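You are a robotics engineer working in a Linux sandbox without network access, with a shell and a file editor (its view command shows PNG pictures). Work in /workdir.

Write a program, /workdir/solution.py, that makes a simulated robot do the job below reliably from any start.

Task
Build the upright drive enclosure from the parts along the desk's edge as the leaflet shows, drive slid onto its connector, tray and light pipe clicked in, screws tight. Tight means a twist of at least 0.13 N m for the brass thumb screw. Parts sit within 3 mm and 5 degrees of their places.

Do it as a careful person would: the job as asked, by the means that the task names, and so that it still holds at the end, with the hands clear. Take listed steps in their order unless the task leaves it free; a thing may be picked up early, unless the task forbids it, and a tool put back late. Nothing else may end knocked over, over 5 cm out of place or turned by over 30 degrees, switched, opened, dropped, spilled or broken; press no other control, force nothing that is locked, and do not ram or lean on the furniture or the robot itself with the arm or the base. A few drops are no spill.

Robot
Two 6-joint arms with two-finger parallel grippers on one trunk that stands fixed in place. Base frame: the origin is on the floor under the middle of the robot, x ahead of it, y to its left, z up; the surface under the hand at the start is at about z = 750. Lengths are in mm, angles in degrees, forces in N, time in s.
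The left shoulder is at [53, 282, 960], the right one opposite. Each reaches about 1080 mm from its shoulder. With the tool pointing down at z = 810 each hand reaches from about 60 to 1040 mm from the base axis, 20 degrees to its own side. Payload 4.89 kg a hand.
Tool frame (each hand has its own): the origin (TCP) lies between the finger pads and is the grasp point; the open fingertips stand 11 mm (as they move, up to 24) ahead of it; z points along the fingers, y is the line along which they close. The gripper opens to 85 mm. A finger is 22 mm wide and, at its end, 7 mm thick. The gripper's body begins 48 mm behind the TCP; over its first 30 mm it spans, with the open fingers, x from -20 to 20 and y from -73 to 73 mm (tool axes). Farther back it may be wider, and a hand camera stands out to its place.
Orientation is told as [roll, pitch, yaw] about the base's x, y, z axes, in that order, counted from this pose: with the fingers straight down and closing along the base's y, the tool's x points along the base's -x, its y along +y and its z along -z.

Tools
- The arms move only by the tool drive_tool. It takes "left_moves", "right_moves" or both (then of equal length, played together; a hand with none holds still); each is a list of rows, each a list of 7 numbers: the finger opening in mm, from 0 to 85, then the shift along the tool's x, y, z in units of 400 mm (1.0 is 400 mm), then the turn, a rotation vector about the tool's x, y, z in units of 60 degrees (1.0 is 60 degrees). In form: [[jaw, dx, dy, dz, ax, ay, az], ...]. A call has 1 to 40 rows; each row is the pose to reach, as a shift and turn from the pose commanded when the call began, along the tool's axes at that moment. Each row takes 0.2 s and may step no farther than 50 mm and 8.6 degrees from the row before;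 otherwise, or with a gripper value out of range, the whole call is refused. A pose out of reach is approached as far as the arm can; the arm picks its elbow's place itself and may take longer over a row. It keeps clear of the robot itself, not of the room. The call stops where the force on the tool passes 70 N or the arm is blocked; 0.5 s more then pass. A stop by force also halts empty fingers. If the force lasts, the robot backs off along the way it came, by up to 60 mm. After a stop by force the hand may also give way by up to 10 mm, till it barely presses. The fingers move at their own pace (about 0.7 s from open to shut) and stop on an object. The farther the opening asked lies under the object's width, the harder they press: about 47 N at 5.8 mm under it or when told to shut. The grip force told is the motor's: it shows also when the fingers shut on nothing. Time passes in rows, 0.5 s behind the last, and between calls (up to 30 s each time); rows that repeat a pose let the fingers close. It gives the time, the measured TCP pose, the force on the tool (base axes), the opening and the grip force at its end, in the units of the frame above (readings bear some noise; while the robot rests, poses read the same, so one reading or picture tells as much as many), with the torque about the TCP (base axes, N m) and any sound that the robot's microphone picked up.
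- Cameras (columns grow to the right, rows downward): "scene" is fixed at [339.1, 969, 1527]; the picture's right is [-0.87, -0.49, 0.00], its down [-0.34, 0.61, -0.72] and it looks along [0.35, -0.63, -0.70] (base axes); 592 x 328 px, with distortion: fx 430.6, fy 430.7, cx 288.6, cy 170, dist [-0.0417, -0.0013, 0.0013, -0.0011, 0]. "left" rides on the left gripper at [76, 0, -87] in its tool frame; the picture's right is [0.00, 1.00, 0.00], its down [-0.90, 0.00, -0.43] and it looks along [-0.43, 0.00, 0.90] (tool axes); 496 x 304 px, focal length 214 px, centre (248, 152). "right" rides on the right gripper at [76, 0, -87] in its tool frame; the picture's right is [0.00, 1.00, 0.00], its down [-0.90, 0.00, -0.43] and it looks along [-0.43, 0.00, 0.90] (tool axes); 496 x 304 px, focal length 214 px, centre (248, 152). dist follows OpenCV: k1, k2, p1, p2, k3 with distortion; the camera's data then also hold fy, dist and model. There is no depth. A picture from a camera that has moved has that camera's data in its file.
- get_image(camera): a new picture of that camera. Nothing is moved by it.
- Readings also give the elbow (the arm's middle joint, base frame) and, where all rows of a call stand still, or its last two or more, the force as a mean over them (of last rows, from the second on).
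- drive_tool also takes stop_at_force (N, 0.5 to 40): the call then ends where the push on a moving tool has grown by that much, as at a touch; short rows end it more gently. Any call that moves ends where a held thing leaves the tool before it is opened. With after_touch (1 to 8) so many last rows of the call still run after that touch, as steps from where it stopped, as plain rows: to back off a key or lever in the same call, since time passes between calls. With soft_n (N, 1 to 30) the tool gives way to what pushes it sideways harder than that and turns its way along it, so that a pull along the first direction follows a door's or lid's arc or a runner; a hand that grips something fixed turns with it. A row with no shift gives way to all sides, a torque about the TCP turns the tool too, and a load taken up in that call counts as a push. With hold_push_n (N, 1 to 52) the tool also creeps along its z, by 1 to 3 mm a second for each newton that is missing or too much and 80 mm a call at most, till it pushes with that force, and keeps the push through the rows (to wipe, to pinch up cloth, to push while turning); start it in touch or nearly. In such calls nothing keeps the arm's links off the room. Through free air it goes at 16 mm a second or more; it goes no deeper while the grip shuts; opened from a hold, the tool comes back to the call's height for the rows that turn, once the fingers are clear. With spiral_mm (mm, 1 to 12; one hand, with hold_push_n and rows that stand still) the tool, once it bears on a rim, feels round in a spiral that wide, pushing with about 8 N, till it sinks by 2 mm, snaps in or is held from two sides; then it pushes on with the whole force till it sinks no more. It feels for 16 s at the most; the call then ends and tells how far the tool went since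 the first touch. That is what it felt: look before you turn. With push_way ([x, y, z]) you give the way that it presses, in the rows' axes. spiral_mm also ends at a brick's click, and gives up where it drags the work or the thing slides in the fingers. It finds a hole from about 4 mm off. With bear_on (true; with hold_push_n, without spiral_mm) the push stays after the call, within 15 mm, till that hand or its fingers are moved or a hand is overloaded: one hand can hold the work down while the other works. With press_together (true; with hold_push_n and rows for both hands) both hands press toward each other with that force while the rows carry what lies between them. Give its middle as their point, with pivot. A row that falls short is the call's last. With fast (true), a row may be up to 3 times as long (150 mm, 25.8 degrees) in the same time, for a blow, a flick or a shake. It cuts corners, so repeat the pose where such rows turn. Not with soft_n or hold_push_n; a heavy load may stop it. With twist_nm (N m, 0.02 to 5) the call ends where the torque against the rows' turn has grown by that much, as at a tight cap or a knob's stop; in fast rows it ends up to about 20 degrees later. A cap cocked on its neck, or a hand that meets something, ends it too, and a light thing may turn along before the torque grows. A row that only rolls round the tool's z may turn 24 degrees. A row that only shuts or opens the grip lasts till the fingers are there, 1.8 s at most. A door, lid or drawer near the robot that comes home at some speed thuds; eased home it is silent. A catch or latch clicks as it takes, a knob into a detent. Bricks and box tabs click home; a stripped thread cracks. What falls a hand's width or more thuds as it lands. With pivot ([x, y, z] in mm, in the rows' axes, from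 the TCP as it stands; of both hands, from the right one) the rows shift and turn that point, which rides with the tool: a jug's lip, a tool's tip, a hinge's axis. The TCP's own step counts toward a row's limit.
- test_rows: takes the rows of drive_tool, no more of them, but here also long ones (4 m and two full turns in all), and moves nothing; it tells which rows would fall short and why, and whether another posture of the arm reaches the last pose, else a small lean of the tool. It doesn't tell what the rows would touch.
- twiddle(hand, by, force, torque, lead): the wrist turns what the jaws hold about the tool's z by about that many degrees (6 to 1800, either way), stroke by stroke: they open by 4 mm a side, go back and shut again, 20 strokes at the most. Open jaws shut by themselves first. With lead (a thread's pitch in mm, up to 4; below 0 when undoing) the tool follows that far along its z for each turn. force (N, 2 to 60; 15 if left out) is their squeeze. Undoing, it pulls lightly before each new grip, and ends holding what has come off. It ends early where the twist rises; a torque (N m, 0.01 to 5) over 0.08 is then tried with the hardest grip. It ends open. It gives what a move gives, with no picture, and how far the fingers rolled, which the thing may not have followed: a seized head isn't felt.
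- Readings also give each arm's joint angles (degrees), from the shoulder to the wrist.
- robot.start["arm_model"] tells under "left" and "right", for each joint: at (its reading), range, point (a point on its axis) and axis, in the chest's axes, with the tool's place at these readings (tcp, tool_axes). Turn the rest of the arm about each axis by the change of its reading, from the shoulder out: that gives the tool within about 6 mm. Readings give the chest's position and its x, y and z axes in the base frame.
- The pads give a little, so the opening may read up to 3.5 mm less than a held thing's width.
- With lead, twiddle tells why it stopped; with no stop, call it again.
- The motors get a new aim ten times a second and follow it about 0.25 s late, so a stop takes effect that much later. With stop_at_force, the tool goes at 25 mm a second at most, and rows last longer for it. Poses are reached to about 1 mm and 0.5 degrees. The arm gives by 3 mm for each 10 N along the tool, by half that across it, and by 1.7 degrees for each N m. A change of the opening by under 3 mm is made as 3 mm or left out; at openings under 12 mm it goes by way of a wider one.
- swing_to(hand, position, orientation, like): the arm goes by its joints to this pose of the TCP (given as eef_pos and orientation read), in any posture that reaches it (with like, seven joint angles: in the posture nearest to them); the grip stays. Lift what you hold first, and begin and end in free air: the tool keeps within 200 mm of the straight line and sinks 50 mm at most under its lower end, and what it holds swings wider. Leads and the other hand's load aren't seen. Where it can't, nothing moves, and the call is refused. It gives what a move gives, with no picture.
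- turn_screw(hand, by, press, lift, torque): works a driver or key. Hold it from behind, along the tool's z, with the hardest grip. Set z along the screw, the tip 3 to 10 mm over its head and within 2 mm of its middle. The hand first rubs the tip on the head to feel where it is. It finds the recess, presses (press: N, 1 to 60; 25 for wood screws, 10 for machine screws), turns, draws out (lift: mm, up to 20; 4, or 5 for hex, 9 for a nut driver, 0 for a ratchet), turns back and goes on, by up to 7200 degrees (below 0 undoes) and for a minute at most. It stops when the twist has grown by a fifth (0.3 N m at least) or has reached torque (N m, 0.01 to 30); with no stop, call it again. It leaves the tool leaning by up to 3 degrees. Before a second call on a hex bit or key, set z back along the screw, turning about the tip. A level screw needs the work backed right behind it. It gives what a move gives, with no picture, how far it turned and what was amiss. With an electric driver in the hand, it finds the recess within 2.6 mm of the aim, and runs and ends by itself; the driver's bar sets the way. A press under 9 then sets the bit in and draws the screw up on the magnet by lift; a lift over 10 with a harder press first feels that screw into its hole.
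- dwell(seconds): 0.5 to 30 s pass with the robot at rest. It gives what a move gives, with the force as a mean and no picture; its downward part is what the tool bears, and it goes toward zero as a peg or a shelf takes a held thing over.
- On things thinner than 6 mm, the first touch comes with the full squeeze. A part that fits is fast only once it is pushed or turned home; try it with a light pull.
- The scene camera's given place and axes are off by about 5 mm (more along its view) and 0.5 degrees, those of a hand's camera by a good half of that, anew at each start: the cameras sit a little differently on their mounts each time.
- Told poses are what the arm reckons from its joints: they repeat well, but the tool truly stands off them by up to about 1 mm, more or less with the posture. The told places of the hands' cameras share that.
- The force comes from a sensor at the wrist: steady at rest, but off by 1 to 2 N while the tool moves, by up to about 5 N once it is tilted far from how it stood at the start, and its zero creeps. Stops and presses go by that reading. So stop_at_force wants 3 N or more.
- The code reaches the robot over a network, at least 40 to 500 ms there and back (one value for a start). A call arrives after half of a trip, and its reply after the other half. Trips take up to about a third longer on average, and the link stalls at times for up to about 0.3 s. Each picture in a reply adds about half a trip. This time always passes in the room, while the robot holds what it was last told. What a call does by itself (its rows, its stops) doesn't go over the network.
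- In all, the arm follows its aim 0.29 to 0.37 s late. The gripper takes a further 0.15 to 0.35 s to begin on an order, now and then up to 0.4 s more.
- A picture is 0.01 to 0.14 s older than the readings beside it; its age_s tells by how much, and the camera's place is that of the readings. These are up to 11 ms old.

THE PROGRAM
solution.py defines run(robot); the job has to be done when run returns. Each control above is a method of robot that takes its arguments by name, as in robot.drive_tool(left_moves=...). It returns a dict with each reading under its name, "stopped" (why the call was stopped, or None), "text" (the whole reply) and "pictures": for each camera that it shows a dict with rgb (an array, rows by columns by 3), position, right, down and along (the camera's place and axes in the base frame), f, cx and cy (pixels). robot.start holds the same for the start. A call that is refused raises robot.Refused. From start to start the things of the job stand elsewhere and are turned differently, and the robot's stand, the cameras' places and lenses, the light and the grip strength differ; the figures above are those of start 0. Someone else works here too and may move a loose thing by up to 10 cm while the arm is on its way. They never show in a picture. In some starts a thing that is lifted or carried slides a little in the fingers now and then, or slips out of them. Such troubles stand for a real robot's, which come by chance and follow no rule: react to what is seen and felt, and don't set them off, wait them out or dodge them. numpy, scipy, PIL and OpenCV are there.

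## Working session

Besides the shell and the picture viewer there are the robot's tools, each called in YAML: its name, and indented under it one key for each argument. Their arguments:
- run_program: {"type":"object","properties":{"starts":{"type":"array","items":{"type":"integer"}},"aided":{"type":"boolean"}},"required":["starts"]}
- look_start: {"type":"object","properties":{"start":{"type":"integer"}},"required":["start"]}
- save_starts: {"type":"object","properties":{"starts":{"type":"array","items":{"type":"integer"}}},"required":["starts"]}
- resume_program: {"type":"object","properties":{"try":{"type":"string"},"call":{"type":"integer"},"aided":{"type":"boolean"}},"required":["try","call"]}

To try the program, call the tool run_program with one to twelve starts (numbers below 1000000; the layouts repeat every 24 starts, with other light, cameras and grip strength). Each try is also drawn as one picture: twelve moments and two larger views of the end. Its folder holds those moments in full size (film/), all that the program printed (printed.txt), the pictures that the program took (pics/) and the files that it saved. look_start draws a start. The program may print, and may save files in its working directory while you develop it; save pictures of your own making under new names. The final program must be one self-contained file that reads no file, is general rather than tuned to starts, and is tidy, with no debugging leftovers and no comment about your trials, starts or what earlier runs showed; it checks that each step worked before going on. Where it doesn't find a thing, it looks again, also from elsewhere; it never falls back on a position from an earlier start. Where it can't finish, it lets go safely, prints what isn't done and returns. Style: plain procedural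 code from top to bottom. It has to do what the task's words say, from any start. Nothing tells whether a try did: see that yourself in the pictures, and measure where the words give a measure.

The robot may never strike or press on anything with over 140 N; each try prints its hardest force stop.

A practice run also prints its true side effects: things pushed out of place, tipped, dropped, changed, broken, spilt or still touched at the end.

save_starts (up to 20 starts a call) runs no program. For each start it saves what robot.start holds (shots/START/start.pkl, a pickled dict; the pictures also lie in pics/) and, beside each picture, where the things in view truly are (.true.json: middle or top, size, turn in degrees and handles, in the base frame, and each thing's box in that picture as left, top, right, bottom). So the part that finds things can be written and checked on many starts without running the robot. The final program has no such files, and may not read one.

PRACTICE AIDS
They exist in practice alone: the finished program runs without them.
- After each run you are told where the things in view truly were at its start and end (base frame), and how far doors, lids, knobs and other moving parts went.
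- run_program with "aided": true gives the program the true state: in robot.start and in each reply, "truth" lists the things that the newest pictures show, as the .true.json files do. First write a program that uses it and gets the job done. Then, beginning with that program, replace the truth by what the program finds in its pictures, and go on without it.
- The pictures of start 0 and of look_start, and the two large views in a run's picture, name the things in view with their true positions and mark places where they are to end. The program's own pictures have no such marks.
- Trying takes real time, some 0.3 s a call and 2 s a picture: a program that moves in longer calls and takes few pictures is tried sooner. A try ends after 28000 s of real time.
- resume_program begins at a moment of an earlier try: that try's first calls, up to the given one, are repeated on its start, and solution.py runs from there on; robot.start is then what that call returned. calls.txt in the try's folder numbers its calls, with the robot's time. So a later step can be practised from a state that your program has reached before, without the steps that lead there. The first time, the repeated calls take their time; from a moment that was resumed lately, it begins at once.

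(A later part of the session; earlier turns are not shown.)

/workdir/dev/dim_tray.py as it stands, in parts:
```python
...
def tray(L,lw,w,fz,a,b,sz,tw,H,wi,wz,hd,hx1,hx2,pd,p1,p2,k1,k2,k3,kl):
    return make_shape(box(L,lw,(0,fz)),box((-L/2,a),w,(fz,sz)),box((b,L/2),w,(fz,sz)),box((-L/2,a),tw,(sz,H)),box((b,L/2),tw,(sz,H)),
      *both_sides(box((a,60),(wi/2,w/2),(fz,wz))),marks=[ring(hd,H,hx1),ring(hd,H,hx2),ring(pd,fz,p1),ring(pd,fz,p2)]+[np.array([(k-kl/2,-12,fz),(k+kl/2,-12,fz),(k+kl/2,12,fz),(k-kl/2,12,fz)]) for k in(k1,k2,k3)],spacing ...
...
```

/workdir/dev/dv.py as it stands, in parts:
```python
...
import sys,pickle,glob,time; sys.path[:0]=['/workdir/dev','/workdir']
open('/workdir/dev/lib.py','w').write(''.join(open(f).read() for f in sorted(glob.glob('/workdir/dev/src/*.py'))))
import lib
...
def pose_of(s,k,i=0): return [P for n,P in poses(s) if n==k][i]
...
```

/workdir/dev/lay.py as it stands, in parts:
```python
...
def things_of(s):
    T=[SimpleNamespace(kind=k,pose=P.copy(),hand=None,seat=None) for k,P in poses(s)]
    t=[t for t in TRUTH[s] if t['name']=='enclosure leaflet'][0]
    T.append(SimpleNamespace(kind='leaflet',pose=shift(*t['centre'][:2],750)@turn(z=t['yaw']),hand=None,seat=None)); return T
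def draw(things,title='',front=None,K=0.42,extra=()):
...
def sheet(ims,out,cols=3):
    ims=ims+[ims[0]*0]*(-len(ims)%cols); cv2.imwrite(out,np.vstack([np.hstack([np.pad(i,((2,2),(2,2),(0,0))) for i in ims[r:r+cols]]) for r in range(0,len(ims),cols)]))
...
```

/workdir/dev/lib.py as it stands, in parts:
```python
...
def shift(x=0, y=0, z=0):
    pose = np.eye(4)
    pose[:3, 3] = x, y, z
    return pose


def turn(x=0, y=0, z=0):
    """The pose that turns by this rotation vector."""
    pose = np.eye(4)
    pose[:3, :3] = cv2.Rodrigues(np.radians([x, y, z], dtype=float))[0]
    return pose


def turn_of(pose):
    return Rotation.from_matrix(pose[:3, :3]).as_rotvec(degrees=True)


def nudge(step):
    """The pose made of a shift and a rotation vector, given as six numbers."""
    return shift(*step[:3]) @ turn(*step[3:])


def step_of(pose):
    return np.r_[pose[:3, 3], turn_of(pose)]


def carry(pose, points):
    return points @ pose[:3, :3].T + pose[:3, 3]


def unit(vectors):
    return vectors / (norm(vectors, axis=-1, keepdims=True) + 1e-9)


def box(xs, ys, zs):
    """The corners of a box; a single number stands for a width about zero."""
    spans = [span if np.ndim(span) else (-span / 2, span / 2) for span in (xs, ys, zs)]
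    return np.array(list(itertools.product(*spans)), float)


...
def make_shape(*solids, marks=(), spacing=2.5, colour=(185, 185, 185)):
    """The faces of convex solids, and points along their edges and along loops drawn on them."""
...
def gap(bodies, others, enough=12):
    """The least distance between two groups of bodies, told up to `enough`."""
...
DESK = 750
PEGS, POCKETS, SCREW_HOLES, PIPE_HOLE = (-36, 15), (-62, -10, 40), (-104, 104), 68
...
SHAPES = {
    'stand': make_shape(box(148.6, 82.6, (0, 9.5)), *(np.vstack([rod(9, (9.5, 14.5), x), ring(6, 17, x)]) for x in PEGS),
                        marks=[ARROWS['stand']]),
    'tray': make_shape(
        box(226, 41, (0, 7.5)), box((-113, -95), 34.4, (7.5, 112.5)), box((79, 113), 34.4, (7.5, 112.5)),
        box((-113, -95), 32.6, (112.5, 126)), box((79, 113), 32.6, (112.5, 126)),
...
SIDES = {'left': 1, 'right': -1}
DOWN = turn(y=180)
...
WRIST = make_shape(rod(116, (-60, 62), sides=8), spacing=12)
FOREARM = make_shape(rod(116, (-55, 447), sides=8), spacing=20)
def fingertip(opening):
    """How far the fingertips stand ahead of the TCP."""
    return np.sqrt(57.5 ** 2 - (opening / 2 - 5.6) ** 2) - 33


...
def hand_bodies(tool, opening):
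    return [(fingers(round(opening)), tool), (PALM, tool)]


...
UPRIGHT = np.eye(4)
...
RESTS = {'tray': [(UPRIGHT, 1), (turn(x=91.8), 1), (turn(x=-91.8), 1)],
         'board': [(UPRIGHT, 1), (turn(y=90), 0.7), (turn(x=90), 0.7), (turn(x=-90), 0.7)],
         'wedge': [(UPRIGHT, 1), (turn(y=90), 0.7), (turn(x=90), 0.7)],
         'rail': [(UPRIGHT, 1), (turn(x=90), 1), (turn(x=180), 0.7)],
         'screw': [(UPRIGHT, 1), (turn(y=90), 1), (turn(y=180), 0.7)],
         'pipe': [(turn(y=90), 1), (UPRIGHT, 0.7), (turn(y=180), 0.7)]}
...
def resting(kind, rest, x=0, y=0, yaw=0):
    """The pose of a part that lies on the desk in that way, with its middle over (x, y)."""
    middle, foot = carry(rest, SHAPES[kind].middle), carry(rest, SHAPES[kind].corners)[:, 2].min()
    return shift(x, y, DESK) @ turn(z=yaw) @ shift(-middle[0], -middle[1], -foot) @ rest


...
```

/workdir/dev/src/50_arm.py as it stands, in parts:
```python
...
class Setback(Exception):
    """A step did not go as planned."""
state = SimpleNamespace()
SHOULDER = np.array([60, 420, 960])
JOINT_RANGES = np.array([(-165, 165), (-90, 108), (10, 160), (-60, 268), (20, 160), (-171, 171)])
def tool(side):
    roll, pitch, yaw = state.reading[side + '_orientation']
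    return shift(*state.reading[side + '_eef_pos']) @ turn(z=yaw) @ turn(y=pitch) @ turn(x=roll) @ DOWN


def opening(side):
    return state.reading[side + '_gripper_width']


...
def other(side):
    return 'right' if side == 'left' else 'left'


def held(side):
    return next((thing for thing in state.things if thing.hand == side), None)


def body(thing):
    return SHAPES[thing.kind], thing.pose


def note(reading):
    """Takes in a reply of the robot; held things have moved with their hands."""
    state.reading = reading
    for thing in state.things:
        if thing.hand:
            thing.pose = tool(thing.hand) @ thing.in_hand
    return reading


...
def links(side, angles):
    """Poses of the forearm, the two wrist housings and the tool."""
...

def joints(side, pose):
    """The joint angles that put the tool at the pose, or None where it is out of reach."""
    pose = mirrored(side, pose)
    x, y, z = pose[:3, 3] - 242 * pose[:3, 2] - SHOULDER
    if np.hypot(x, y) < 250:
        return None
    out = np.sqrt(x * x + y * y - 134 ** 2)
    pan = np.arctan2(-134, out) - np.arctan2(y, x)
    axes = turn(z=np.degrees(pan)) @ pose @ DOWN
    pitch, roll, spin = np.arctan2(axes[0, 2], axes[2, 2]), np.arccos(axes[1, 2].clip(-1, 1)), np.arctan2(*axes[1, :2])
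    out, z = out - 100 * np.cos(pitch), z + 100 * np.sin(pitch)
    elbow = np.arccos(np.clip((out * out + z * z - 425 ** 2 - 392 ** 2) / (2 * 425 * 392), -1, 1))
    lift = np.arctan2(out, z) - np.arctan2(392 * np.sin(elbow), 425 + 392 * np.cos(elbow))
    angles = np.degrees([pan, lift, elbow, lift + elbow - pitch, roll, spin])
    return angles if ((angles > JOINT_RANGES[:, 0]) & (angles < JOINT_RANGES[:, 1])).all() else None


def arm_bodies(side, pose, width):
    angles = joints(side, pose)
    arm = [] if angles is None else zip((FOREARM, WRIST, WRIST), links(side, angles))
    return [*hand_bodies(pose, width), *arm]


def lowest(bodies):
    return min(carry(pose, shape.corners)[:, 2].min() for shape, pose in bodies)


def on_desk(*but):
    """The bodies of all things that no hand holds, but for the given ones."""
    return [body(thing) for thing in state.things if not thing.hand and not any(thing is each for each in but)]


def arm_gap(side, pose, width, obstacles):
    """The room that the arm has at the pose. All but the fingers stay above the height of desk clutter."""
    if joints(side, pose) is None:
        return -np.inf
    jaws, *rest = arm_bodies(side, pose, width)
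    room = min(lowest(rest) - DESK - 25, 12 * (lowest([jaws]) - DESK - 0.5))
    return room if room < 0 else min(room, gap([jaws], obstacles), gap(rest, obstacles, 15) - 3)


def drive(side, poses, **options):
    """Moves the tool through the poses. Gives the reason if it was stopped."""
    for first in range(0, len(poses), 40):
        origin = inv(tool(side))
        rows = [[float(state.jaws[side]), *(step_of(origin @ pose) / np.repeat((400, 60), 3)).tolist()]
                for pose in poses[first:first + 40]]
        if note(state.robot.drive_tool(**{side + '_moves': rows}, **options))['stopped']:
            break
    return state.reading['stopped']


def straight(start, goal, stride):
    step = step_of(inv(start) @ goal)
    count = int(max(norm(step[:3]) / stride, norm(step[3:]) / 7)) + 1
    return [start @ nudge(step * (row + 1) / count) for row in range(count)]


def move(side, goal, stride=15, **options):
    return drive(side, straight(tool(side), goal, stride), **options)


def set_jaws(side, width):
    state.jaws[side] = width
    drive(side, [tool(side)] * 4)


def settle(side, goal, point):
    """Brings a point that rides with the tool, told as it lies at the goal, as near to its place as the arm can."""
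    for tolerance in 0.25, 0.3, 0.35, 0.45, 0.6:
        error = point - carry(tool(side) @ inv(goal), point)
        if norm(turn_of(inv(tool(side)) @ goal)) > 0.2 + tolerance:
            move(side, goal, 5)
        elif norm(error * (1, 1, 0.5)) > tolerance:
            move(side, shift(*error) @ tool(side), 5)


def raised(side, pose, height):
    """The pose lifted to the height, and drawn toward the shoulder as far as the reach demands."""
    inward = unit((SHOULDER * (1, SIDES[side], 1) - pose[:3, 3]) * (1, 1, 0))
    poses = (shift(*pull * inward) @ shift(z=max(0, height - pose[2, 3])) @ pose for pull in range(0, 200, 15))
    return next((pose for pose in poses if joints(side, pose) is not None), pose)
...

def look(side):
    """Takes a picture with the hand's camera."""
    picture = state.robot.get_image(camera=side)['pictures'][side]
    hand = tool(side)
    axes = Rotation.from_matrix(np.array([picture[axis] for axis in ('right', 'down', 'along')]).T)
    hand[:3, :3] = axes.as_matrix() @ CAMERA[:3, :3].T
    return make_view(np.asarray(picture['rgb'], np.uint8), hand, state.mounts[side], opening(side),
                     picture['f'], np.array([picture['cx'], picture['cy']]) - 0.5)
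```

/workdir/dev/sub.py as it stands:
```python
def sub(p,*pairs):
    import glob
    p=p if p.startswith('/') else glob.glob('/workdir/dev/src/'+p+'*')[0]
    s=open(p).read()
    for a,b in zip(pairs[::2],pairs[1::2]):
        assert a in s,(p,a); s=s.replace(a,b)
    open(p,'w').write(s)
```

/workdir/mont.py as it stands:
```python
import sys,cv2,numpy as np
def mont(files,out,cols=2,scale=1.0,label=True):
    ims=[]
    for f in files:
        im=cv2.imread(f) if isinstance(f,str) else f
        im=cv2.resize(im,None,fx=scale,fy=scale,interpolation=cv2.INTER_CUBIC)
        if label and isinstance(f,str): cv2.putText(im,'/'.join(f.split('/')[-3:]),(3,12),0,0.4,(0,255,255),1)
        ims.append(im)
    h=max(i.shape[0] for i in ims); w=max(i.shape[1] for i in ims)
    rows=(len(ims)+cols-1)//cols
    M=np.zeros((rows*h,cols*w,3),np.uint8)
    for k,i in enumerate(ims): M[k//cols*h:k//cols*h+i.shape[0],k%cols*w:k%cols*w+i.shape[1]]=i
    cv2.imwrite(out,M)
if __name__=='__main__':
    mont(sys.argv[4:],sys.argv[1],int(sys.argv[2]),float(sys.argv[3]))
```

```bash
cd /workdir && cat > /tmp/e.py <<'EOF'
from sub import sub
s=open('/workdir/dev/src/50_arm.py').read()
a=s.index('def drive(side'); b=s.index('def look(side')
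s=s[:a]+'''def drive(side, poses, **options):
    """Moves the tool through the poses. Gives the reason if it was stopped."""
    for first in range(0, len(poses), 40):
        origin = inv(tool(side))
        rows = [[float(state.jaws[side]), *(step_of(origin @ pose) / np.repeat((400, 60), 3)).tolist()]
                for pose in poses[first:first + 40]]
        if note(state.robot.drive_tool(**{side + '_moves': rows}, **options))['stopped']:
            break
    return state.reading['stopped']


def straight(start, goal, stride):
    step = step_of(inv(start) @ goal)
    count = int(max(norm(step[:3]) / stride, norm(step[3:]) / 7)) + 1
    return [start @ nudge(step * (row + 1) / count) for row in range(count)]


def move(side, goal, stride=10, **options):
    if joints(side, goal) is None:
        raise Setback(f'the {side} arm is at the end of its reach')
    return drive(side, straight(tool(side), goal, stride), **options)


def feel(side, goal, stride=2.5):
    """Moves slowly toward the goal. Tells whether something was touched on the way."""
    return move(side, goal, stride, stop_at_force=6)


def press(side, push, way=(0, 0, -1), poses=None, **options):
    way = tool(side)[:3, :3].T @ way
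    drive(side, poses or [tool(side)] * 8, hold_push_n=push, push_way=way.tolist(), **options)


def set_jaws(side, width):
    state.jaws[side] = width
    drive(side, [tool(side)] * 4)


def settle(side, goal, point):
    """Brings a point that rides with the tool, told as it lies at the goal, as near to its place as the arm can."""
    for tolerance in 0.2, 0.2, 0.25, 0.25, 0.3, 0.35, 0.45, 0.6:
        error = point - carry(tool(side) @ inv(goal), point)
        if norm(turn_of(inv(tool(side)) @ goal)) > 2 * tolerance:
            move(side, goal, 5)
        elif norm(error * (1, 1, 0.4)) > tolerance:
            move(side, shift(*error) @ tool(side), 5)


def toward_shoulder(side, point):
    return unit((SHOULDER * (1, SIDES[side], 1) - point) * (1, 1, 0))


def raised(side, pose, height):
    """Poses from this one up to the height, drawn toward the shoulder as far as the reach demands."""
    poses = [pose]
    for z in np.linspace(pose[2, 3], height, max(1, int(np.ceil((height - pose[2, 3]) / 25)) + 1))[1:]:
        pulled = (shift(*pull * toward_shoulder(side, pose[:3, 3])) @ shift(z=z - poses[-1][2, 3]) @ poses[-1]
                  for pull in range(0, 36, 5))
        poses += itertools.islice((pose for pose in pulled if joints(side, pose) is not None), 1)
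        if poses[-1][2, 3] < z - 1:
            break
    return poses


def swing(side, start, goal):
    """Poses along which the joints turn evenly."""
    first, last = joints(side, start, -5), joints(side, goal)
    count = int(norm((last - first) / (2, 2, 3.5, 5, 6, 6.5)) + 1)
    share = np.linspace(0, 1, count + 2)[1:-1]
    poses = [start, *(links(side, first + (last - first) * part)[-1] for part in share), goal]
    return [pose for a, b in zip(poses, poses[1:]) for pose in straight(a, b, 40)]


def rest_pose(side):
    return shift(450, 470 * SIDES[side], 1080) @ DOWN


def route(side, goal, obstacles):
    """A way to the goal on which the arm and its load touch nothing, or None. Long ways lead high above the parts."""
    start, load = tool(side), held(side)

    def cargo(pose):
        return [(SHAPES[load.kind], pose @ load.in_hand)] if load else []

    def room(pose, width):
        return min(arm_gap(side, pose, width, obstacles), gap(cargo(pose), obstacles))

    def above(pose, level):
        return pose[2, 3] + DESK + level - lowest(cargo(pose) + hand_bodies(pose, 0))

    def clear(poses, width, needed):
        return all(room(pose, width) >= needed for pose in poses)

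    before, after = opening(side), opening(side) if load else state.jaws[side]
    leaving, arriving = min(8, room(start, before) - 1), min(8, room(goal, after) - 1)
    levels = (170, 230, 290, 140, 90, 40) if norm((goal - start)[:2, 3]) > 130 else (40, 90, 140, 170, 230, 290)
    for needed, level in itertools.product((11, 5, min(leaving, arriving)), levels):
        up, down = raised(side, start, above(start, level)), raised(side, goal, above(goal, level))
        across = swing(side, up[-1], down[-1])
        if (all(above(pose, 20) < pose[2, 3] for pose in across) and clear(across, max(before, after), needed)
                and clear(up, before, leaving) and clear(down, after, arriving)):
            return up, across + down[::-1]
    return None


def travel(side, goal, width=None):
    """Goes to the goal through free air and sets the jaws on the way. The other arm rests unless it holds something."""
    idle = other(side)
    if not held(idle) and not np.allclose(goal, rest_pose(side)):
        rest(idle)
    before, after = state.jaws[side], state.jaws[side] if width is None else width
    state.jaws[side] = after
    obstacles = on_desk() + arm_bodies(idle, tool(idle), opening(idle))
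    legs = joints(side, goal) is not None and route(side, goal, obstacles)
    state.jaws[side] = before
    if not legs:
        raise Setback(f'the {side} arm has no free way')
    for state.jaws[side], poses in zip((before, after), legs) if after > before else [(after, sum(legs, []))]:
        if drive(side, poses):
            raise Setback(f'the {side} arm was stopped on its way')


def rest(side):
    if norm((tool(side) - rest_pose(side))[:3, 3]) > 10:
        travel(side, rest_pose(side))


'''+s[b:]
open('/workdir/dev/src/50_arm.py','w').write(s)
sub('50','''def joints(side, pose):
    """The joint angles that put the tool at the pose, or None where it is out of reach."""''','''def joints(side, pose, spare=0):
    """The joint angles that put the tool at the pose, or None where a joint has less than that to spare."""''',
'''    return angles if ((angles > JOINT_RANGES[:, 0]) & (angles < JOINT_RANGES[:, 1])).all() else None''','''    return angles if leeway(angles).min() > spare else None''',
'def joints(side','''def leeway(angles):
    return np.minimum(angles - JOINT_RANGES[:, 0], JOINT_RANGES[:, 1] - angles)


def joints(side''',
'''    angles = joints(side, pose)
    arm = [] if angles is None else zip((FOREARM, WRIST, WRIST), links(side, angles))
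    return [*hand_bodies(pose, width), *arm]''','''    return [*hand_bodies(pose, width), *zip((FOREARM, WRIST, WRIST), links(side, joints(side, pose, -np.inf)))]''',
'''    if joints(side, pose) is None:
        return -np.inf
    jaws''','''    jaws''','DESK - 0.5))','DESK + 1.5))',
'''    if np.hypot(x, y) < 250:
        return None
    out = np.sqrt(x * x + y * y - 134 ** 2)''','''    out = np.sqrt(max(0, x * x + y * y - 134 ** 2))''',
'joints(side, start, -5)','joints(side, start, -np.inf)',
'''    state.reading = reading
''','''    state.reading = reading
    state.clicked |= any(sound in reading['text'].partition('heard')[2] for sound in ('snap', 'click'))
''')
EOF
dev/py /tmp/e.py
cat > dev/src/60_plan.py <<'EOF'
# ---------------------------------------------------------------- the steps, and the ways to grip

def make_step(kind, base, seat, entry, drop=0):
    """A part's seat on an earlier part, how far above it the part is lined up, and from how high it is let drop."""
    return SimpleNamespace(kind=kind, base=base, seat=seat, entry=entry, drop=drop)


STEPS = [make_step('stand', None, UPRIGHT, 20),
         make_step('tray', 'stand', shift(z=10), 14),
         *(make_step('pad', 'tray', shift(x, 0, 4), 28, 18) for x in (POCKETS[0] + 0.3, POCKETS[2] - 0.3, POCKETS[1])),
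         make_step('board', 'tray', shift(71.7, 0, 8), 27),
         make_step('drive', 'tray', shift(-19, 0, 14), 118),
         make_step('wedge', 'tray', shift(-88.8, 0, 8), 123, 31),
         make_step('rail', 'drive', shift(-5.75, 6.6, 101.6), 10),
         make_step('sleeve', 'tray', shift(z=8), 124),
         *(make_step('screw', 'sleeve', shift(x, 0, 120), 17) for x in SCREW_HOLES),
         make_step('pipe', 'sleeve', shift(PIPE_HOLE, 0, 120), 20, 7.5)]
DRIVE_TRAVEL = 9.5
SLACK, APPROACH, LIFT = 12, 45, 35


def pinches(points, width, depth, leans, faces=(UPRIGHT,), symmetry=360, fits=True):
    """Grips of either hand round the points, the handiest first.

    The fingertips reach `depth` beyond the point. A face turns z toward the hand and y along the jaws, and the hand
    leans about y. The part looks the same after each turn by `symmetry`. `fits` marks grips that can seat it.
    """
    grips = []
    for (rank, point), face, lean, flip, side in itertools.product(enumerate(points), faces, leans, (0, 180), SIDES):
        sine, cosine = abs(np.sin(np.radians(lean))), np.cos(np.radians(lean))
        edge = min(11, depth / (2 * sine + 1e-9))
        offset = shift(np.sign(lean) * (edge - 11), 0, (depth - edge * sine) / cosine - fingertip(width))
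        grips.append(SimpleNamespace(side=side, pose=shift(*point) @ face @ turn(y=-lean) @ DOWN @ offset @ turn(z=flip),
                                     width=width, symmetry=symmetry, fits=fits, cost=abs(lean) / 12 + (rank + 1) // 2))
    return sorted(grips, key=cost_of)


def cost_of(choice):
    return choice.cost


def fan(most, stride):
    return range(-most, most + 1, stride)


FLANKS, ENDS = (turn(x=90), turn(x=-90)), (turn(y=90), turn(y=-90))
GRIPS = {
    'stand': pinches([(np.mean(PEGS), 0, 14)], np.ptp(PEGS) + 9, 3.5, fan(30, 10), [turn(z=90)]),
    'tray': pinches([(8, 0, 18), (-8, 0, 18), (-24, 0, 18)], 34.4, 7, fan(16, 8))
    + pinches([(96, 0, 108)], 34, 14, fan(45, 15), [face @ turn(z=90) for face in (UPRIGHT, *FLANKS)], fits=False)
    + pinches([(10, 0, 13.3)], 26.7, 8, fan(30, 15), FLANKS, fits=False),
    'pad': pinches([(0, 0, 8)], 24, 2, fan(16, 8), symmetry=90)
    + pinches([(0, 0, 6)], 24, 4.5, fan(45, 15), symmetry=90, fits=False),
    'board': pinches([(-6, 0, 88)], 30, 8, fan(30, 10)),
    'drive': pinches([(0, 0, 86), (-25, 0, 86), (25, 0, 86)], 26, 15, fan(30, 10)),
    'wedge': pinches([(0, 0, 98)], 24, 7, fan(45, 15), symmetry=180),
    'rail': pinches([(0, 0, 6.5), (30, 0, 6.5)], 12, 3.5, fan(45, 15), symmetry=180)
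    + pinches([(30, 0, 5)], 10, 4, (0, -45), FLANKS, symmetry=180, fits=False)
    + pinches([(30, 0, 5)], 12, 3.5, (0, -45), [turn(x=180)], symmetry=180, fits=False),
    'sleeve': pinches([(0, 0, 110), (-40, 0, 110), (40, 0, 110)], 40.5, 12, fan(40, 10)),
    'screw': pinches([(0, 0, 7)], 19.3, 5, [0], symmetry=30)
    + pinches([(0, 0, 7)], 19.3, 7, (15, 30), symmetry=30, fits=False)
    + pinches([(0, 0, 7)], 19.3, 8, (0, -45), ENDS[:1], symmetry=30, fits=False),
    'pipe': pinches([(0, 0, 9.5)], 13, 5.3, (-55, -45, -35), ENDS[:1], symmetry=30)
    + pinches([(0, 0, 5)], 13, 5.3, fan(25, 25), ENDS[:1], symmetry=30, fits=False),
}
POST_GRIPS = pinches([(100, 0, 118)], 32.6, 11, (-20, -30, -45)) + pinches([(-108, 0, 118)], 32.6, 11, (20, 30, 45))
POKES = pinches([(0, 0, 0)], 0, 0, fan(20, 10), symmetry=30)
NUDGES = pinches([(0, 0, 6)], 0, 6, fan(16, 8))


def part(kind):
    return next(thing for thing in state.things if thing.kind == kind)


def done(step):
    return any(thing.step is step for thing in state.things)


def loose(*kinds):
    return [thing for thing in state.things if thing.kind in (kinds or GRIPS) and not thing.step]


def seat_of(step):
    """Where the step's part belongs in the base frame."""
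    if not step.base:
        return state.site
    below = next(each for each in STEPS if each.kind == step.base)
    return (part(step.base).pose if done(below) else seat_of(below)) @ step.seat


# ---------------------------------------------------------------- planning

CELL, CORNER, CELLS = 4, np.array([500, -700]), (125, 275)
FRINGE = make_shape(box((-300, 0), 2000, (-9, -5)), box((315, 600), 2000, (-9, -5)), box(1200, (-900, -680), (-9, -5)),
                    spacing=500)


def effort(grip, at, rise, obstacles):
    """How awkward it is for the hand to come to that pose and to rise from it; infinite where it cannot."""
    poses = at, at @ shift(z=-APPROACH), shift(z=rise) @ at
    strain, room = 0, np.inf
    for pose in poses[::-1]:
        angles = joints(grip.side, pose, state.spare)
        if angles is None:
            return np.inf
        strain = max(strain, (25 / leeway(angles)).sum())
    for pose in poses:
        room = min(room, arm_gap(grip.side, pose, grip.width and grip.width + SLACK, obstacles))
        if room < 0.4:
            return np.inf
    return strain + 12 / (room + 1)


def holds(grips, pose, obstacles, rise=LIFT):
    """Those of the grips that a hand can have on a part at the pose, each with the tool's pose there and its cost."""
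    for grip in grips:
        ways = [pose @ turn(z=yaw) @ grip.pose for yaw in range(0, 360, grip.symmetry)]
        efforts = [effort(grip, at, rise, obstacles) for at in ways]
        if min(efforts) < np.inf:
            yield SimpleNamespace(**{**vars(grip), 'cost': grip.cost + min(efforts), 'at': ways[np.argmin(efforts)]})


def best(choices):
    return min(choices, key=cost_of, default=None)


def post_holds(side, at, tray, obstacles):
    """Ways for the other hand to steady the tray while this one pushes the drive."""
    arm = arm_bodies(side, shift(*DRIVE_TRAVEL * tray[:3, 0]) @ at, 40) + arm_bodies(side, at, 40)
    return (hold for hold in holds([grip for grip in POST_GRIPS if grip.side != side], tray, obstacles + arm, 0)
            if arm_gap(hold.side, hold.at, 45, arm) > 11)


def seat_holds(grips, step, obstacles):
    """Those of the grips with which the step can be done."""
    pose, rise = shift(z=step.drop) @ seat_of(step), step.entry - step.drop + 8
    return (hold for hold in holds((grip for grip in grips if grip.fits), pose, obstacles, rise)
            if step.kind != 'drive' or any(post_holds(hold.side, hold.at, pose @ inv(step.seat), [body(part('leaflet'))])))


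def footprint(bodies, corner, cells):
    image = np.zeros(cells, np.uint8)
    for shape, pose in bodies:
        for solid in shape.solids:
            outline = ((carry(pose, solid)[:, :2] - corner)[:, ::-1] / CELL).round().astype(np.int32)
            cv2.fillConvexPoly(image, cv2.convexHull(outline), 1)
    return image


def clearances(bodies, others):
    """For each cell of the desk: how far the bodies, shifted there from the origin, stay from the others."""
    room = CELL * cv2.distanceTransform(1 - footprint(others, CORNER, CELLS), cv2.DIST_L2, 5).clip(0, 100)
    return cv2.erode(room, footprint(bodies, -35 * CELL, (71, 71)))


def cheapest_cells(costs, block):
    """The cost and place of the cheapest cell in each block of the desk that has one."""
    for first in itertools.product(*(range(0, count, block) for count in CELLS)):
        patch = costs[first[0]:first[0] + block, first[1]:first[1] + block]
        if patch.min() < np.inf:
            yield patch.min(), CORNER + CELL * np.add(first, np.unravel_index(patch.argmin(), patch.shape))


def distances_from(point):
    return norm(CORNER + CELL * np.indices(CELLS).transpose(1, 2, 0) - point[:2], axis=2)


def envelope(site):
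    """The room that the finished enclosure takes up."""
    return [(SHAPES['stand'], site), (SHAPES['sleeve'], site @ shift(z=18))]


def free_spots(thing, reserved=()):
    """Poses in which the thing can be put down for a while, the handiest first."""
    others = [*on_desk(thing), *envelope(state.site), *reserved, (FRINGE, shift(state.area[0][0]))]
    remoteness, spots = distances_from((680, 0)) / 100, []
    for rest, odds in RESTS.get(thing.kind, [(UPRIGHT, 1)]):
        for yaw in range(0, GRIPS[thing.kind][0].symmetry if abs(rest[2, 2]) > 0.9 else 360, 30):
            room = clearances([(SHAPES[thing.kind], resting(thing.kind, rest, yaw=yaw))], others)
            costs = np.where(room > 15, remoteness + 150 / room.clip(1, 70) + 10 / odds, np.inf)
            spots += [(cost, resting(thing.kind, rest, *place, yaw)) for cost, place in cheapest_cells(costs, 25)]
    return [pose for _, pose in sorted(spots, key=lambda spot: spot[0])]


def relay(thing, starts, ends, reserved):
    """A hold and a spot that bring the thing nearer to being gripped in one of the `ends`, or None."""
    obstacles, spots = on_desk(thing), free_spots(thing, reserved)
    for _ in range(3):
        useful = []
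        for spot in itertools.islice((spot for spot in spots if any(holds(ends, spot, obstacles))), 60):
            useful.append(spot)
            if hold := best(holds(starts, spot, obstacles)):
                return hold, spot
        ends = [grip for grip in GRIPS[thing.kind] if any(any(holds([grip], spot, obstacles)) for spot in useful)]
    return None


def plan(thing, step, reserved=()):
    """The next move toward the step: a thing, a hold on it, and a spot to put it on or None to seat it.

    Where neighbours are in the hand's way, the move takes one of them away. With reserved room, the thing is
    only taken out of that.
    """
    neighbours = sorted((each for each in loose() if each is not thing), key=lambda each: gap(
        [body(each)], [body(thing), (SHAPES[thing.kind], seat_of(step))], 150) - carry(each.pose, SHAPES[each.kind].middle)[2])
    for count in range(4):
        obstacles = on_desk(thing, *neighbours[:count])
        covered = gap([(SHAPES[thing.kind], shift(z=8) @ thing.pose)], [body(each) for each in neighbours[count:]]) < -1
        starts = [] if covered else list(holds(GRIPS[thing.kind], thing.pose, obstacles))
        hold = None if reserved else best(seat_holds(starts, step, obstacles))
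        found = hold and (hold, None)
        if starts and not found:
            found = relay(thing, starts, list(seat_holds(GRIPS[thing.kind], step, [] if reserved else obstacles)), reserved)
        if found and not count:
            return thing, *found
        if found and len(reserved) < 6:
            blocker, hold = neighbours[count - 1], best(holds(found[:1], thing.pose, obstacles))
            return plan(blocker, next_step(blocker), [*reserved, *hand_bodies(hold.at, hold.width + SLACK)])
    raise Setback(f'there is no way to handle the {thing.kind}')


def next_step(thing):
    return next(step for step in STEPS if step.kind == thing.kind and not done(step))


def in_the_way():
    """The loose parts that lie on the building site, or that the enclosure would put out of the hands' reach."""
    taken = envelope(state.site)
    return [thing for thing in loose() if thing.kind != 'stand'
            and (gap([body(thing)], taken) < 6 or gap([body(thing)], taken[1:], 60) < 60
                 and thing.kind != 'tray' and not any(holds(GRIPS[thing.kind], thing.pose, taken)))]


def site_cost(starts):
    """How much work it is to build at the site; infinite where a step cannot be done there."""
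    moved = in_the_way()
    total, gone = sum(3 + SHAPES[thing.kind].radius / 25 for thing in moved), []
    for step in STEPS:
        thing = next(each for each in loose(step.kind) if not any(each is one for one in gone))
        gone.append(thing)
        obstacles = on_desk(*gone, *moved) + [(SHAPES['tray'], seat_of(STEPS[1]))] * (len(gone) > 2)
        direct = best(itertools.islice(seat_holds(starts[id(thing)], step, obstacles), 3))
        hold = direct or best(itertools.islice(seat_holds(GRIPS[step.kind], step, obstacles), 3))
        if not hold:
            return np.inf
        total += hold.cost / 4 + (0 if direct else 4 + SHAPES[thing.kind].radius / 25)
    return total


def choose_site():
    """Picks the place for the stand at which both arms can do all steps with the least shifting of other parts."""
    stand = part('stand')
    fixed = [*on_desk(*loose()), (FRINGE, shift(state.area[0][0]))]
    stretch = sum((distances_from(SHOULDER * (1, sign, 1)) - 860).clip(0) / 12 for sign in SIDES.values())
    sites = []
    for yaw in range(0, 180, 15):
        taken = envelope(turn(z=yaw))
        costs = np.where(clearances(taken, fixed) > 7, stretch + abs(yaw - 90) / 30, np.inf)
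        for thing in loose():
            if thing is not stand:
                costs += (3 + SHAPES[thing.kind].radius / 25) * (clearances(taken, [body(thing)]) < 9)
        sites += [(cost, shift(*place, DESK) @ turn(z=yaw + flip)) for cost, place in cheapest_cells(costs, 12) for flip in (0, 180)]
    order = [step.kind for step in STEPS]
    starts = {id(thing): sorted(holds(GRIPS[thing.kind], thing.pose, on_desk(thing, *loose(*order[:order.index(thing.kind) + 1]))),
                                key=cost_of) for thing in loose()}
    options = []
    for state.site in [stand.pose] + [site for _, site in sorted(sites, key=lambda site: site[0])]:
        if (cost := site_cost(starts)) < np.inf:
            options.append(SimpleNamespace(site=state.site, cost=cost - 4 * (state.site is stand.pose)))
        if len(options) == 16:
            break
    if not options:
        raise Setback('there is no room to build')
    state.site = best(options).site


EOF
cat > dev/t_plan.py <<'EOF'
from lay import *
FR=pickle.load(open('dev/front.pkl','rb'))
def setup(s):
    state.things=things_of(s)
    for t in state.things:
        t.step=None
        if t.kind in('pipe','screw') and abs(t.pose[2,2])<.5:
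            c=carry(t.pose,SHAPES[t.kind].middle); t.pose=resting(t.kind,turn(y=90),*c[:2],np.degrees(np.arctan2(t.pose[1,2],t.pose[0,2])))
    state.area=((FR[s],-680),(1010,480)); state.spare=8
def ps(P): return '(%.0f,%.0f,%.0f%s)'%(P[0,3],P[1,3],np.degrees(np.arctan2(P[1,0],P[0,0])),'' if P[2,2]>.9 else ' lying')
if __name__=='__main__':
  ims=[]
  for s in map(int,sys.argv[2:]):
    setup(s); t0=time.time(); out=[]
    try:
        state.spare=14; choose_site(); state.spare=8; t1=time.time(); out.append('site'+ps(state.site)); ims.append(draw(state.things,str(s),FR[s],extra=envelope(state.site)))
        for step in STEPS:
            for n in range(9):
                if step.kind=='stand' and (w:=in_the_way()): t,h,spot=plan(w[0],next_step(w[0]),envelope(state.site))
                else: t,h,spot=plan(min(loose(step.kind),key=lambda t:norm((t.pose-seat_of(step))[:3,3])),step)
                out.append(f'{t.kind}:{h.side[0]}{h.cost:.0f}'+('' if spot is None else '->'+ps(spot)))
                if spot is None: t.pose=seat_of(step)@shift(DRIVE_TRAVEL*(t.kind=='drive')); t.step=step; break
                t.pose=spot
            else: raise Setback('loop')
    except Setback as e: out.append('!!! '+str(e)); t1=time.time()
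    print(s,'%.0f+%.0fs'%(t1-t0,time.time()-t1),*out,flush=True)
  sheet(ims,f'v/{sys.argv[1]}.png')
EOF
(timeout 550 dev/py dev/t_plan.py pa 0 1 2 3 4 5 > /tmp/pa.txt 2>&1 &  timeout 550 dev/py dev/t_plan.py pb 18 19 20 21 22 23 > /tmp/pb.txt 2>&1; wait); cat /tmp/pa.txt /tmp/pb.txt
```

```text
Traceback (most recent call last):
  File "/workdir/dev/t_plan.py", line 1, in <module>
    from lay import *
  File "/workdir/dev/lay.py", line 1, in <module>
    from dv import *
  File "/workdir/dev/dv.py", line 7, in <module>
    np.set_printoptions(precision=2,suppress=True,linewidth=220)
    ^^
NameError: name 'np' is not defined
18 228+0s !!! there is no room to build
19 201+0s !!! there is no room to build
```

```bash
cd /workdir && cat > /tmp/e.py <<'EOF'
from sub import sub
sub('/workdir/dev/dv.py',"open('/workdir/dev/lib.py','w').write(''.join(open(f).read() for f in sorted(glob.glob('/workdir/dev/src/*.py'))))",
"with open(f'/tmp/lib{os.getpid()}.py','w') as _f: _f.write(''.join(open(f).read() for f in sorted(glob.glob('/workdir/dev/src/*.py'))))\nimport shutil; shutil.move(_f.name,f'/workdir/dev/l{os.getpid()}'); os.replace(f'/workdir/dev/l{os.getpid()}','/workdir/dev/lib.py')")
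EOF
dev/py /tmp/e.py; cat > /tmp/a.py <<'EOF'
from t_plan import *
setup(18); state.site=shift(822,-15,750)@turn(z=-90); state.spare=14
for st in STEPS:
    t0=time.time(); ob=[body(part('leaflet'))]+[(SHAPES['tray'],seat_of(STEPS[1]))]*(st.kind not in('stand','tray'))
    H=list(seat_holds(GRIPS[st.kind],st,ob)); t1=time.time(); t=part(st.kind); S=list(holds(GRIPS[st.kind],t.pose,on_desk(t)))
    own=[gap(hand_bodies(g.pose,g.width+SLACK),[(SHAPES[st.kind],UPRIGHT)]) for g in GRIPS[st.kind]]
    print(st.kind,len(GRIPS[st.kind]),'own<0.4:',sum(o<.4 for o in own),'ends',len(H),sorted(round(h.cost,1).item() for h in H)[:4],'%.1fs'%(t1-t0),'starts',len(S),sorted(round(h.cost,1).item() for h in S)[:4],'%.1fs'%(time.time()-t1))
EOF
timeout 300 dev/py /tmp/a.py
```

```text
stand 28 own<0.4: 0 ends 8 [3.1, 3.2, 3.7, 3.7] 0.0s starts 12 [3.0, 3.6, 4.0, 4.1] 0.1s
tray 184 own<0.4: 44 ends 46 [3.1, 3.3, 3.5, 3.6] 0.1s starts 41 [2.7, 2.8, 2.8, 3.4] 0.2s
pad 48 own<0.4: 0 ends 20 [6.8, 6.8, 6.9, 6.9] 0.1s starts 12 [10.7, 10.7, 10.7, 10.7] 0.3s
pad 48 own<0.4: 0 ends 14 [6.6, 6.6, 6.8, 6.8] 0.1s starts 12 [10.7, 10.7, 10.7, 10.7] 0.3s
pad 48 own<0.4: 0 ends 20 [4.4, 4.4, 4.5, 4.5] 0.1s starts 12 [10.7, 10.7, 10.7, 10.7] 0.3s
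board 28 own<0.4: 0 ends 18 [4.6, 4.7, 5.3, 5.4] 0.0s starts 16 [2.6, 2.6, 3.5, 3.5] 0.1s
drive 84 own<0.4: 0 ends 34 [4.4, 4.5, 4.5, 4.6] 0.3s starts 56 [2.6, 2.6, 3.5, 3.5] 0.2s
wedge 28 own<0.4: 0 ends 22 [4.5, 4.5, 5.7, 5.7] 0.0s starts 26 [2.6, 2.6, 3.9, 3.9] 0.2s
rail 80 own<0.4: 0 ends 51 [3.9, 3.9, 4.4, 4.4] 0.1s starts 15 [5.5, 5.6, 5.6, 5.9] 0.2s
sleeve 108 own<0.4: 4 ends 42 [4.5, 4.6, 4.8, 4.9] 0.1s starts 47 [2.7, 2.8, 3.6, 3.6] 0.2s
screw 20 own<0.4: 0 ends 2 [3.6, 3.6] 0.0s starts 12 [2.6, 2.6, 2.6, 2.6] 0.4s
screw 20 own<0.4: 0 ends 2 [4.0, 4.0] 0.0s starts 12 [2.6, 2.6, 2.6, 2.6] 0.5s
pipe 24 own<0.4: 0 ends 0 [] 0.0s starts 20 [2.6, 2.7, 2.8, 3.0] 0.1s
```

```bash
cd /workdir && cat > /tmp/e.py <<'EOF'
from sub import sub
sub('60','(-55, -45, -35), ENDS[:1]','(35, 45, 55), ENDS[:1]','8, (0, -45), ENDS[:1]','8, (0, 45), ENDS[:1]',
'POST_GRIPS = ','''GRIPS = {kind: [grip for grip in grips if gap(hand_bodies(grip.pose, grip.width + SLACK), [(SHAPES[kind], UPRIGHT)]) > 0.9]
         for kind, grips in GRIPS.items()}
POST_GRIPS = ''')
EOF
dev/py /tmp/e.py; cat > /tmp/a.py <<'EOF'
from t_plan import *
for k in 'tray','sleeve','drive':
  for g in GRIPS[k]:
    o=min(gap(hand_bodies(g.pose@shift(z=-b),g.width+w),[(SHAPES[k],UPRIGHT)]) for b,w in ((0,SLACK),(20,SLACK),(45,SLACK)))
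    if g.side=='left' and (g.fits and k=='tray' or o<5): print(k,g.pose[:3,3],g.pose[:3,2],g.pose[:3,0],round(o,1))
EOF
dev/py /tmp/a.py
(timeout 450 dev/py dev/t_plan.py pa 0 1 2 3 4 5 > /tmp/pa.txt 2>&1 &  timeout 450 dev/py dev/t_plan.py pb 18 19 20 21 22 23 > /tmp/pb.txt 2>&1; wait); cat /tmp/pa.txt /tmp/pb.txt
```

```text
tray [10.48  0.   35.62] [-0.14  0.   -0.99] [-0.99  0.    0.14] 4.7
tray [ 2.71  0.   36.45] [ 0.28  0.   -0.96] [0.96 0.   0.28] 4.4
tray [-5.52  0.   35.62] [-0.14  0.   -0.99] [-0.99  0.    0.14] 4.0
tray [-10.48   0.    35.62] [ 0.14  0.   -0.99] [0.99 0.   0.14] 4.0
tray [-26.48   0.    35.62] [ 0.14  0.   -0.99] [0.99 0.   0.14] 4.5
tray [-2.71  0.   36.45] [-0.28  0.   -0.96] [-0.96  0.    0.28] 4.4
tray [-13.29   0.    36.45] [ 0.28  0.   -0.96] [0.96 0.   0.28] 4.2
tray [-18.71   0.    36.45] [-0.28  0.   -0.96] [-0.96  0.    0.28] 4.3
tray [ 96.   -10.3   99.26] [0.   0.71 0.71] [-0.    0.71 -0.71] 2.3
tray [ 96.   -10.3   99.26] [0.   0.71 0.71] [-0.   -0.71  0.71] 2.3
tray [96.   10.3  99.26] [-0.   -0.71  0.71] [-0.    0.71  0.71] 2.3
tray [96.   10.3  99.26] [-0.   -0.71  0.71] [-0.   -0.71 -0.71] 2.3
0 131+0s site(736,-460,-75) stand:r7 tray:r8->(812,-628,180) tray:r7 pad:r9 pad:r13 sleeve:l10->(896,-32,-90) pad:l7->(844,156,30) pad:r11 board:r9 drive:r8 wedge:r6 rail:r7 sleeve:r9 !!! there is no way to handle the screw
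1 10+5s site(828,-80,-90) stand:r8 tray:r10->(852,-400,60) tray:r7 pad:r9 pad:r11 sleeve:l6->(808,324,0) pad:l10 board:r7 drive:l8 wedge:r8 rail:l13 sleeve:l9 screw:l9 screw:r8 pipe:r15
2 14+6s site(712,56,-90) rail:r5->(792,-412,150) stand:l7 tray:r13->(820,-512,180) tray:r7 sleeve:l11->(904,0,90) pad:l10 pad:l9 pad:l7 board:r7 drive:l5 wedge:r8 rail:r8 sleeve:l10 screw:l8 screw:r8 pipe:r7->(860,-54,-90 lying) pipe:r14
3 45+0s site(820,80,-105) screw:r6->(700,-32,0) stand:l7 tray:r10->(840,-332,60) tray:r7 sleeve:l13->(844,-200,90) pad:l10 pad:r15 pad:l10 board:r7 drive:l6 wedge:l9 !!! there is no way to handle the rail
4 12+5s site(792,8,-75) stand:l6 tray:r9->(736,-444,-150) tray:r7 pad:l10 pad:l9 pad:l7 board:r7 drive:l6 wedge:l8 rail:l15 sleeve:l6 screw:l8 screw:r8 pipe:r14
5 13+5s site(832,-132,-75) stand:r6 tray:r14->(800,-480,180) tray:r7 pad:r14 pad:r9 pad:r7 board:r7 drive:r6 wedge:r7 rail:r16 sleeve:l10 screw:r9 screw:r8 pipe:r14
18 8+9s site(812,20,-90) stand:l6 tray:r7 screw:l5->(700,380,0) pad:l9 sleeve:l12->(808,-264,90) pad:l9 pad:l7 board:r7 drive:l6 wedge:l9 rail:r11 sleeve:r8 screw:l8 screw:l5->(680,0,0) screw:r8 pipe:l14
19 11+5s site(764,28,120) stand:r6 tray:r6 pad:r10 pad:r9 pad:r7 board:r7 drive:l6 wedge:r7 rail:l8 sleeve:l6 screw:r8 screw:r8 pipe:r13
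20 10+6s site(792,68,90) stand:l6 tray:r10->(796,-380,60) tray:r8 pad:l9 pad:l9 pad:r7 board:r9 drive:l8 wedge:r7 rail:r14 sleeve:l6 screw:r8 screw:r5->(796,-108,0) screw:l10 pipe:r15
21 20+4s site(740,-104,90) stand:r6 tray:r9->(824,-508,180) tray:r7 pad:r9 pad:r9 pad:r7 board:r7 drive:r6 wedge:r6 rail:r9 sleeve:l8 screw:r7 screw:r8 pipe:r14
22 10+6s site(804,0,105) stand:r6 tray:r9->(804,-344,90) tray:r7 pad:r9 pad:r9 pad:r8 board:r8 drive:l8 wedge:r7 rail:r9 sleeve:l7 screw:r8 screw:r5->(680,-48,0) screw:l8 pipe:r5->(680,-50,90 lying) pipe:r14
23 28+0s site(716,368,-90) stand:l6 tray:r8->(868,144,-60) tray:l7 pad:l9 pad:l9 pad:l10 board:r12 drive:l5 wedge:l12 rail:l12 !!! there is no way to handle the sleeve
```

```bash
cd /workdir && cat > /tmp/a.py <<'EOF'
from t_plan import *
setup(0)
for sp in 14,8:
  state.spare=sp
  for x,y,yaw in (865,-40,-90),(865,0,-90),(865,40,-90),(865,0,90),(850,0,-90),(835,0,-90),(880,0,-90),(865,-100,-90),(735,0,-90):
    state.site=shift(x,y,750)@turn(z=yaw); o=[]
    for st in STEPS:
        ob=[body(part('leaflet'))]+[(SHAPES['tray'],seat_of(STEPS[1]))]*(st.kind not in('stand','tray'))
        H=list(seat_holds(GRIPS[st.kind],st,ob)); o.append(f"{st.kind[:3]} {sum(h.side=='left' for h in H)}/{sum(h.side=='right' for h in H)}")
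    print(sp,x,y,yaw,*o)
for s in range(24): print(s,FR[s],ps(pose_of(s,'rail holder')),ps(pose_of(s,'drive holder')),ps(pose_of(s,'parts holder')))
EOF
dev/py /tmp/a.py
```

```text
14 865 -40 -90 sta 3/4 tra 3/4 pad 0/4 pad 0/6 pad 6/10 boa 0/8 dri 6/8 wed 8/4 rai 18/19 sle 7/15 scr 0/0 scr 0/2 pip 6/6
14 865 0 -90 sta 3/3 tra 4/4 pad 2/0 pad 2/2 pad 8/8 boa 2/8 dri 10/4 wed 12/4 rai 22/15 sle 11/11 scr 2/0 scr 0/2 pip 6/6
14 865 40 -90 sta 4/3 tra 4/2 pad 6/0 pad 6/0 pad 10/4 boa 4/6 dri 14/2 wed 12/0 rai 26/11 sle 15/7 scr 2/0 scr 0/0 pip 6/6
14 865 0 90 sta 3/3 tra 4/4 pad 0/2 pad 2/2 pad 8/8 boa 8/2 dri 4/10 wed 4/12 rai 19/24 sle 11/11 scr 0/2 scr 2/0 pip 6/6
14 850 0 -90 sta 4/4 tra 4/4 pad 6/4 pad 6/6 pad 10/8 boa 4/8 dri 14/8 wed 12/4 rai 24/19 sle 15/15 scr 2/0 scr 0/2 pip 6/6
14 835 0 -90 sta 4/4 tra 5/4 pad 10/8 pad 6/6 pad 10/10 boa 4/10 dri 16/12 wed 14/8 rai 26/21 sle 17/17 scr 2/0 scr 0/2 pip 6/6
14 880 0 -90 sta 3/3 tra 4/3 pad 2/0 pad 0/0 pad 6/6 boa 2/6 dri 6/2 wed 8/0 rai 18/11 sle 7/7 scr 0/0 scr 0/0 pip 6/6
14 865 -100 -90 sta 4/4 tra 0/7 pad 0/10 pad 0/8 pad 4/10 boa 0/12 dri 0/14 wed 8/8 rai 14/23 sle 2/21 scr 0/0 scr 0/2 pip 6/6
14 735 0 -90 sta 6/9 tra 8/8 pad 10/10 pad 8/8 pad 10/10 boa 10/14 dri 33/26 wed 14/14 rai 28/25 sle 41/41 scr 2/2 scr 2/2 pip 6/6
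8 865 -40 -90 sta 6/8 tra 4/4 pad 2/8 pad 0/6 pad 8/10 boa 2/10 dri 8/12 wed 12/8 rai 22/21 sle 9/17 scr 2/0 scr 0/2 pip 6/6
8 865 0 -90 sta 8/6 tra 4/4 pad 6/4 pad 2/2 pad 10/8 boa 4/8 dri 12/6 wed 12/4 rai 24/15 sle 13/13 scr 2/0 scr 0/2 pip 6/6
8 865 40 -90 sta 4/6 tra 5/3 pad 10/0 pad 6/0 pad 10/8 boa 4/6 dri 16/3 wed 14/4 rai 26/13 sle 17/9 scr 2/0 scr 0/2 pip 6/6
8 865 0 90 sta 6/8 tra 4/4 pad 4/6 pad 2/2 pad 8/10 boa 8/4 dri 6/12 wed 4/12 rai 19/26 sle 13/13 scr 0/2 scr 2/0 pip 6/6
8 850 0 -90 sta 8/8 tra 4/4 pad 10/8 pad 6/6 pad 10/10 boa 4/10 dri 16/10 wed 14/4 rai 26/19 sle 17/17 scr 2/0 scr 0/2 pip 6/6
8 835 0 -90 sta 8/8 tra 6/5 pad 10/8 pad 8/8 pad 10/10 boa 6/10 dri 20/14 wed 14/8 rai 28/21 sle 19/19 scr 2/0 scr 0/2 pip 6/6
8 880 0 -90 sta 6/6 tra 4/4 pad 2/0 pad 2/2 pad 8/8 boa 2/6 dri 8/3 wed 12/4 rai 22/13 sle 9/9 scr 2/0 scr 0/2 pip 6/6
8 865 -100 -90 sta 4/4 tra 0/8 pad 0/10 pad 0/8 pad 4/10 boa 0/12 dri 2/18 wed 8/8 rai 14/25 sle 4/23 scr 0/0 scr 0/2 pip 6/6
8 735 0 -90 sta 12/12 tra 8/8 pad 10/10 pad 8/8 pad 10/10 boa 10/14 dri 33/27 wed 14/14 rai 28/25 sle 41/41 scr 2/2 scr 2/2 pip 6/6
0 670 (802,-10,-90) (734,217,-99) (762,-235,-90)
1 665 (759,7,-90) (786,189,-83) (755,-232,-90)
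2 665 (802,90,-90) (725,305,-85) (740,-179,-100)
3 670 (764,122,-106) (780,317,-94) (757,-145,-92)
4 575 (709,69,-75) (648,287,-78) (663,-185,-90)
5 620 (756,-65,-95) (682,59,-95) (697,-331,-86)
6 670 (802,-60,-90) (776,162,-100) (751,-270,-90)
7 620 (751,40,-90) (725,274,-80) (671,-124,-86)
8 670 (800,89,-91) (739,292,-103) (734,-100,-93)
9 570 (677,38,-81) (670,232,-101) (660,-187,-90)
10 625 (753,-61,-90) (686,149,-100) (748,-257,-92)
11 670 (802,89,-90) (733,325,-86) (753,-169,-98)
12 620 (752,-60,-90) (702,160,-83) (688,-295,-94)
13 625 (752,-60,-90) (692,182,-82) (697,-257,-91)
14 625 (731,41,-109) (750,234,-76) (713,-234,-90)
15 670 (803,-11,-90) (781,236,-89) (752,-237,-92)
16 670 (802,90,-90) (726,322,-85) (750,-127,-93)
17 670 (802,-109,-90) (742,135,-81) (735,-336,-86)
18 620 (752,40,-90) (729,217,-87) (707,-184,-90)
19 575 (702,-59,-90) (649,159,-91) (663,-284,-90)
20 620 (722,-15,-94) (717,176,-98) (705,-219,-91)
21 670 (802,-111,-90) (733,100,-83) (762,-336,-90)
22 625 (753,-111,-90) (705,89,-90) (703,-317,-90)
23 670 (803,-10,-90) (727,167,-88) (763,-236,-90)
```

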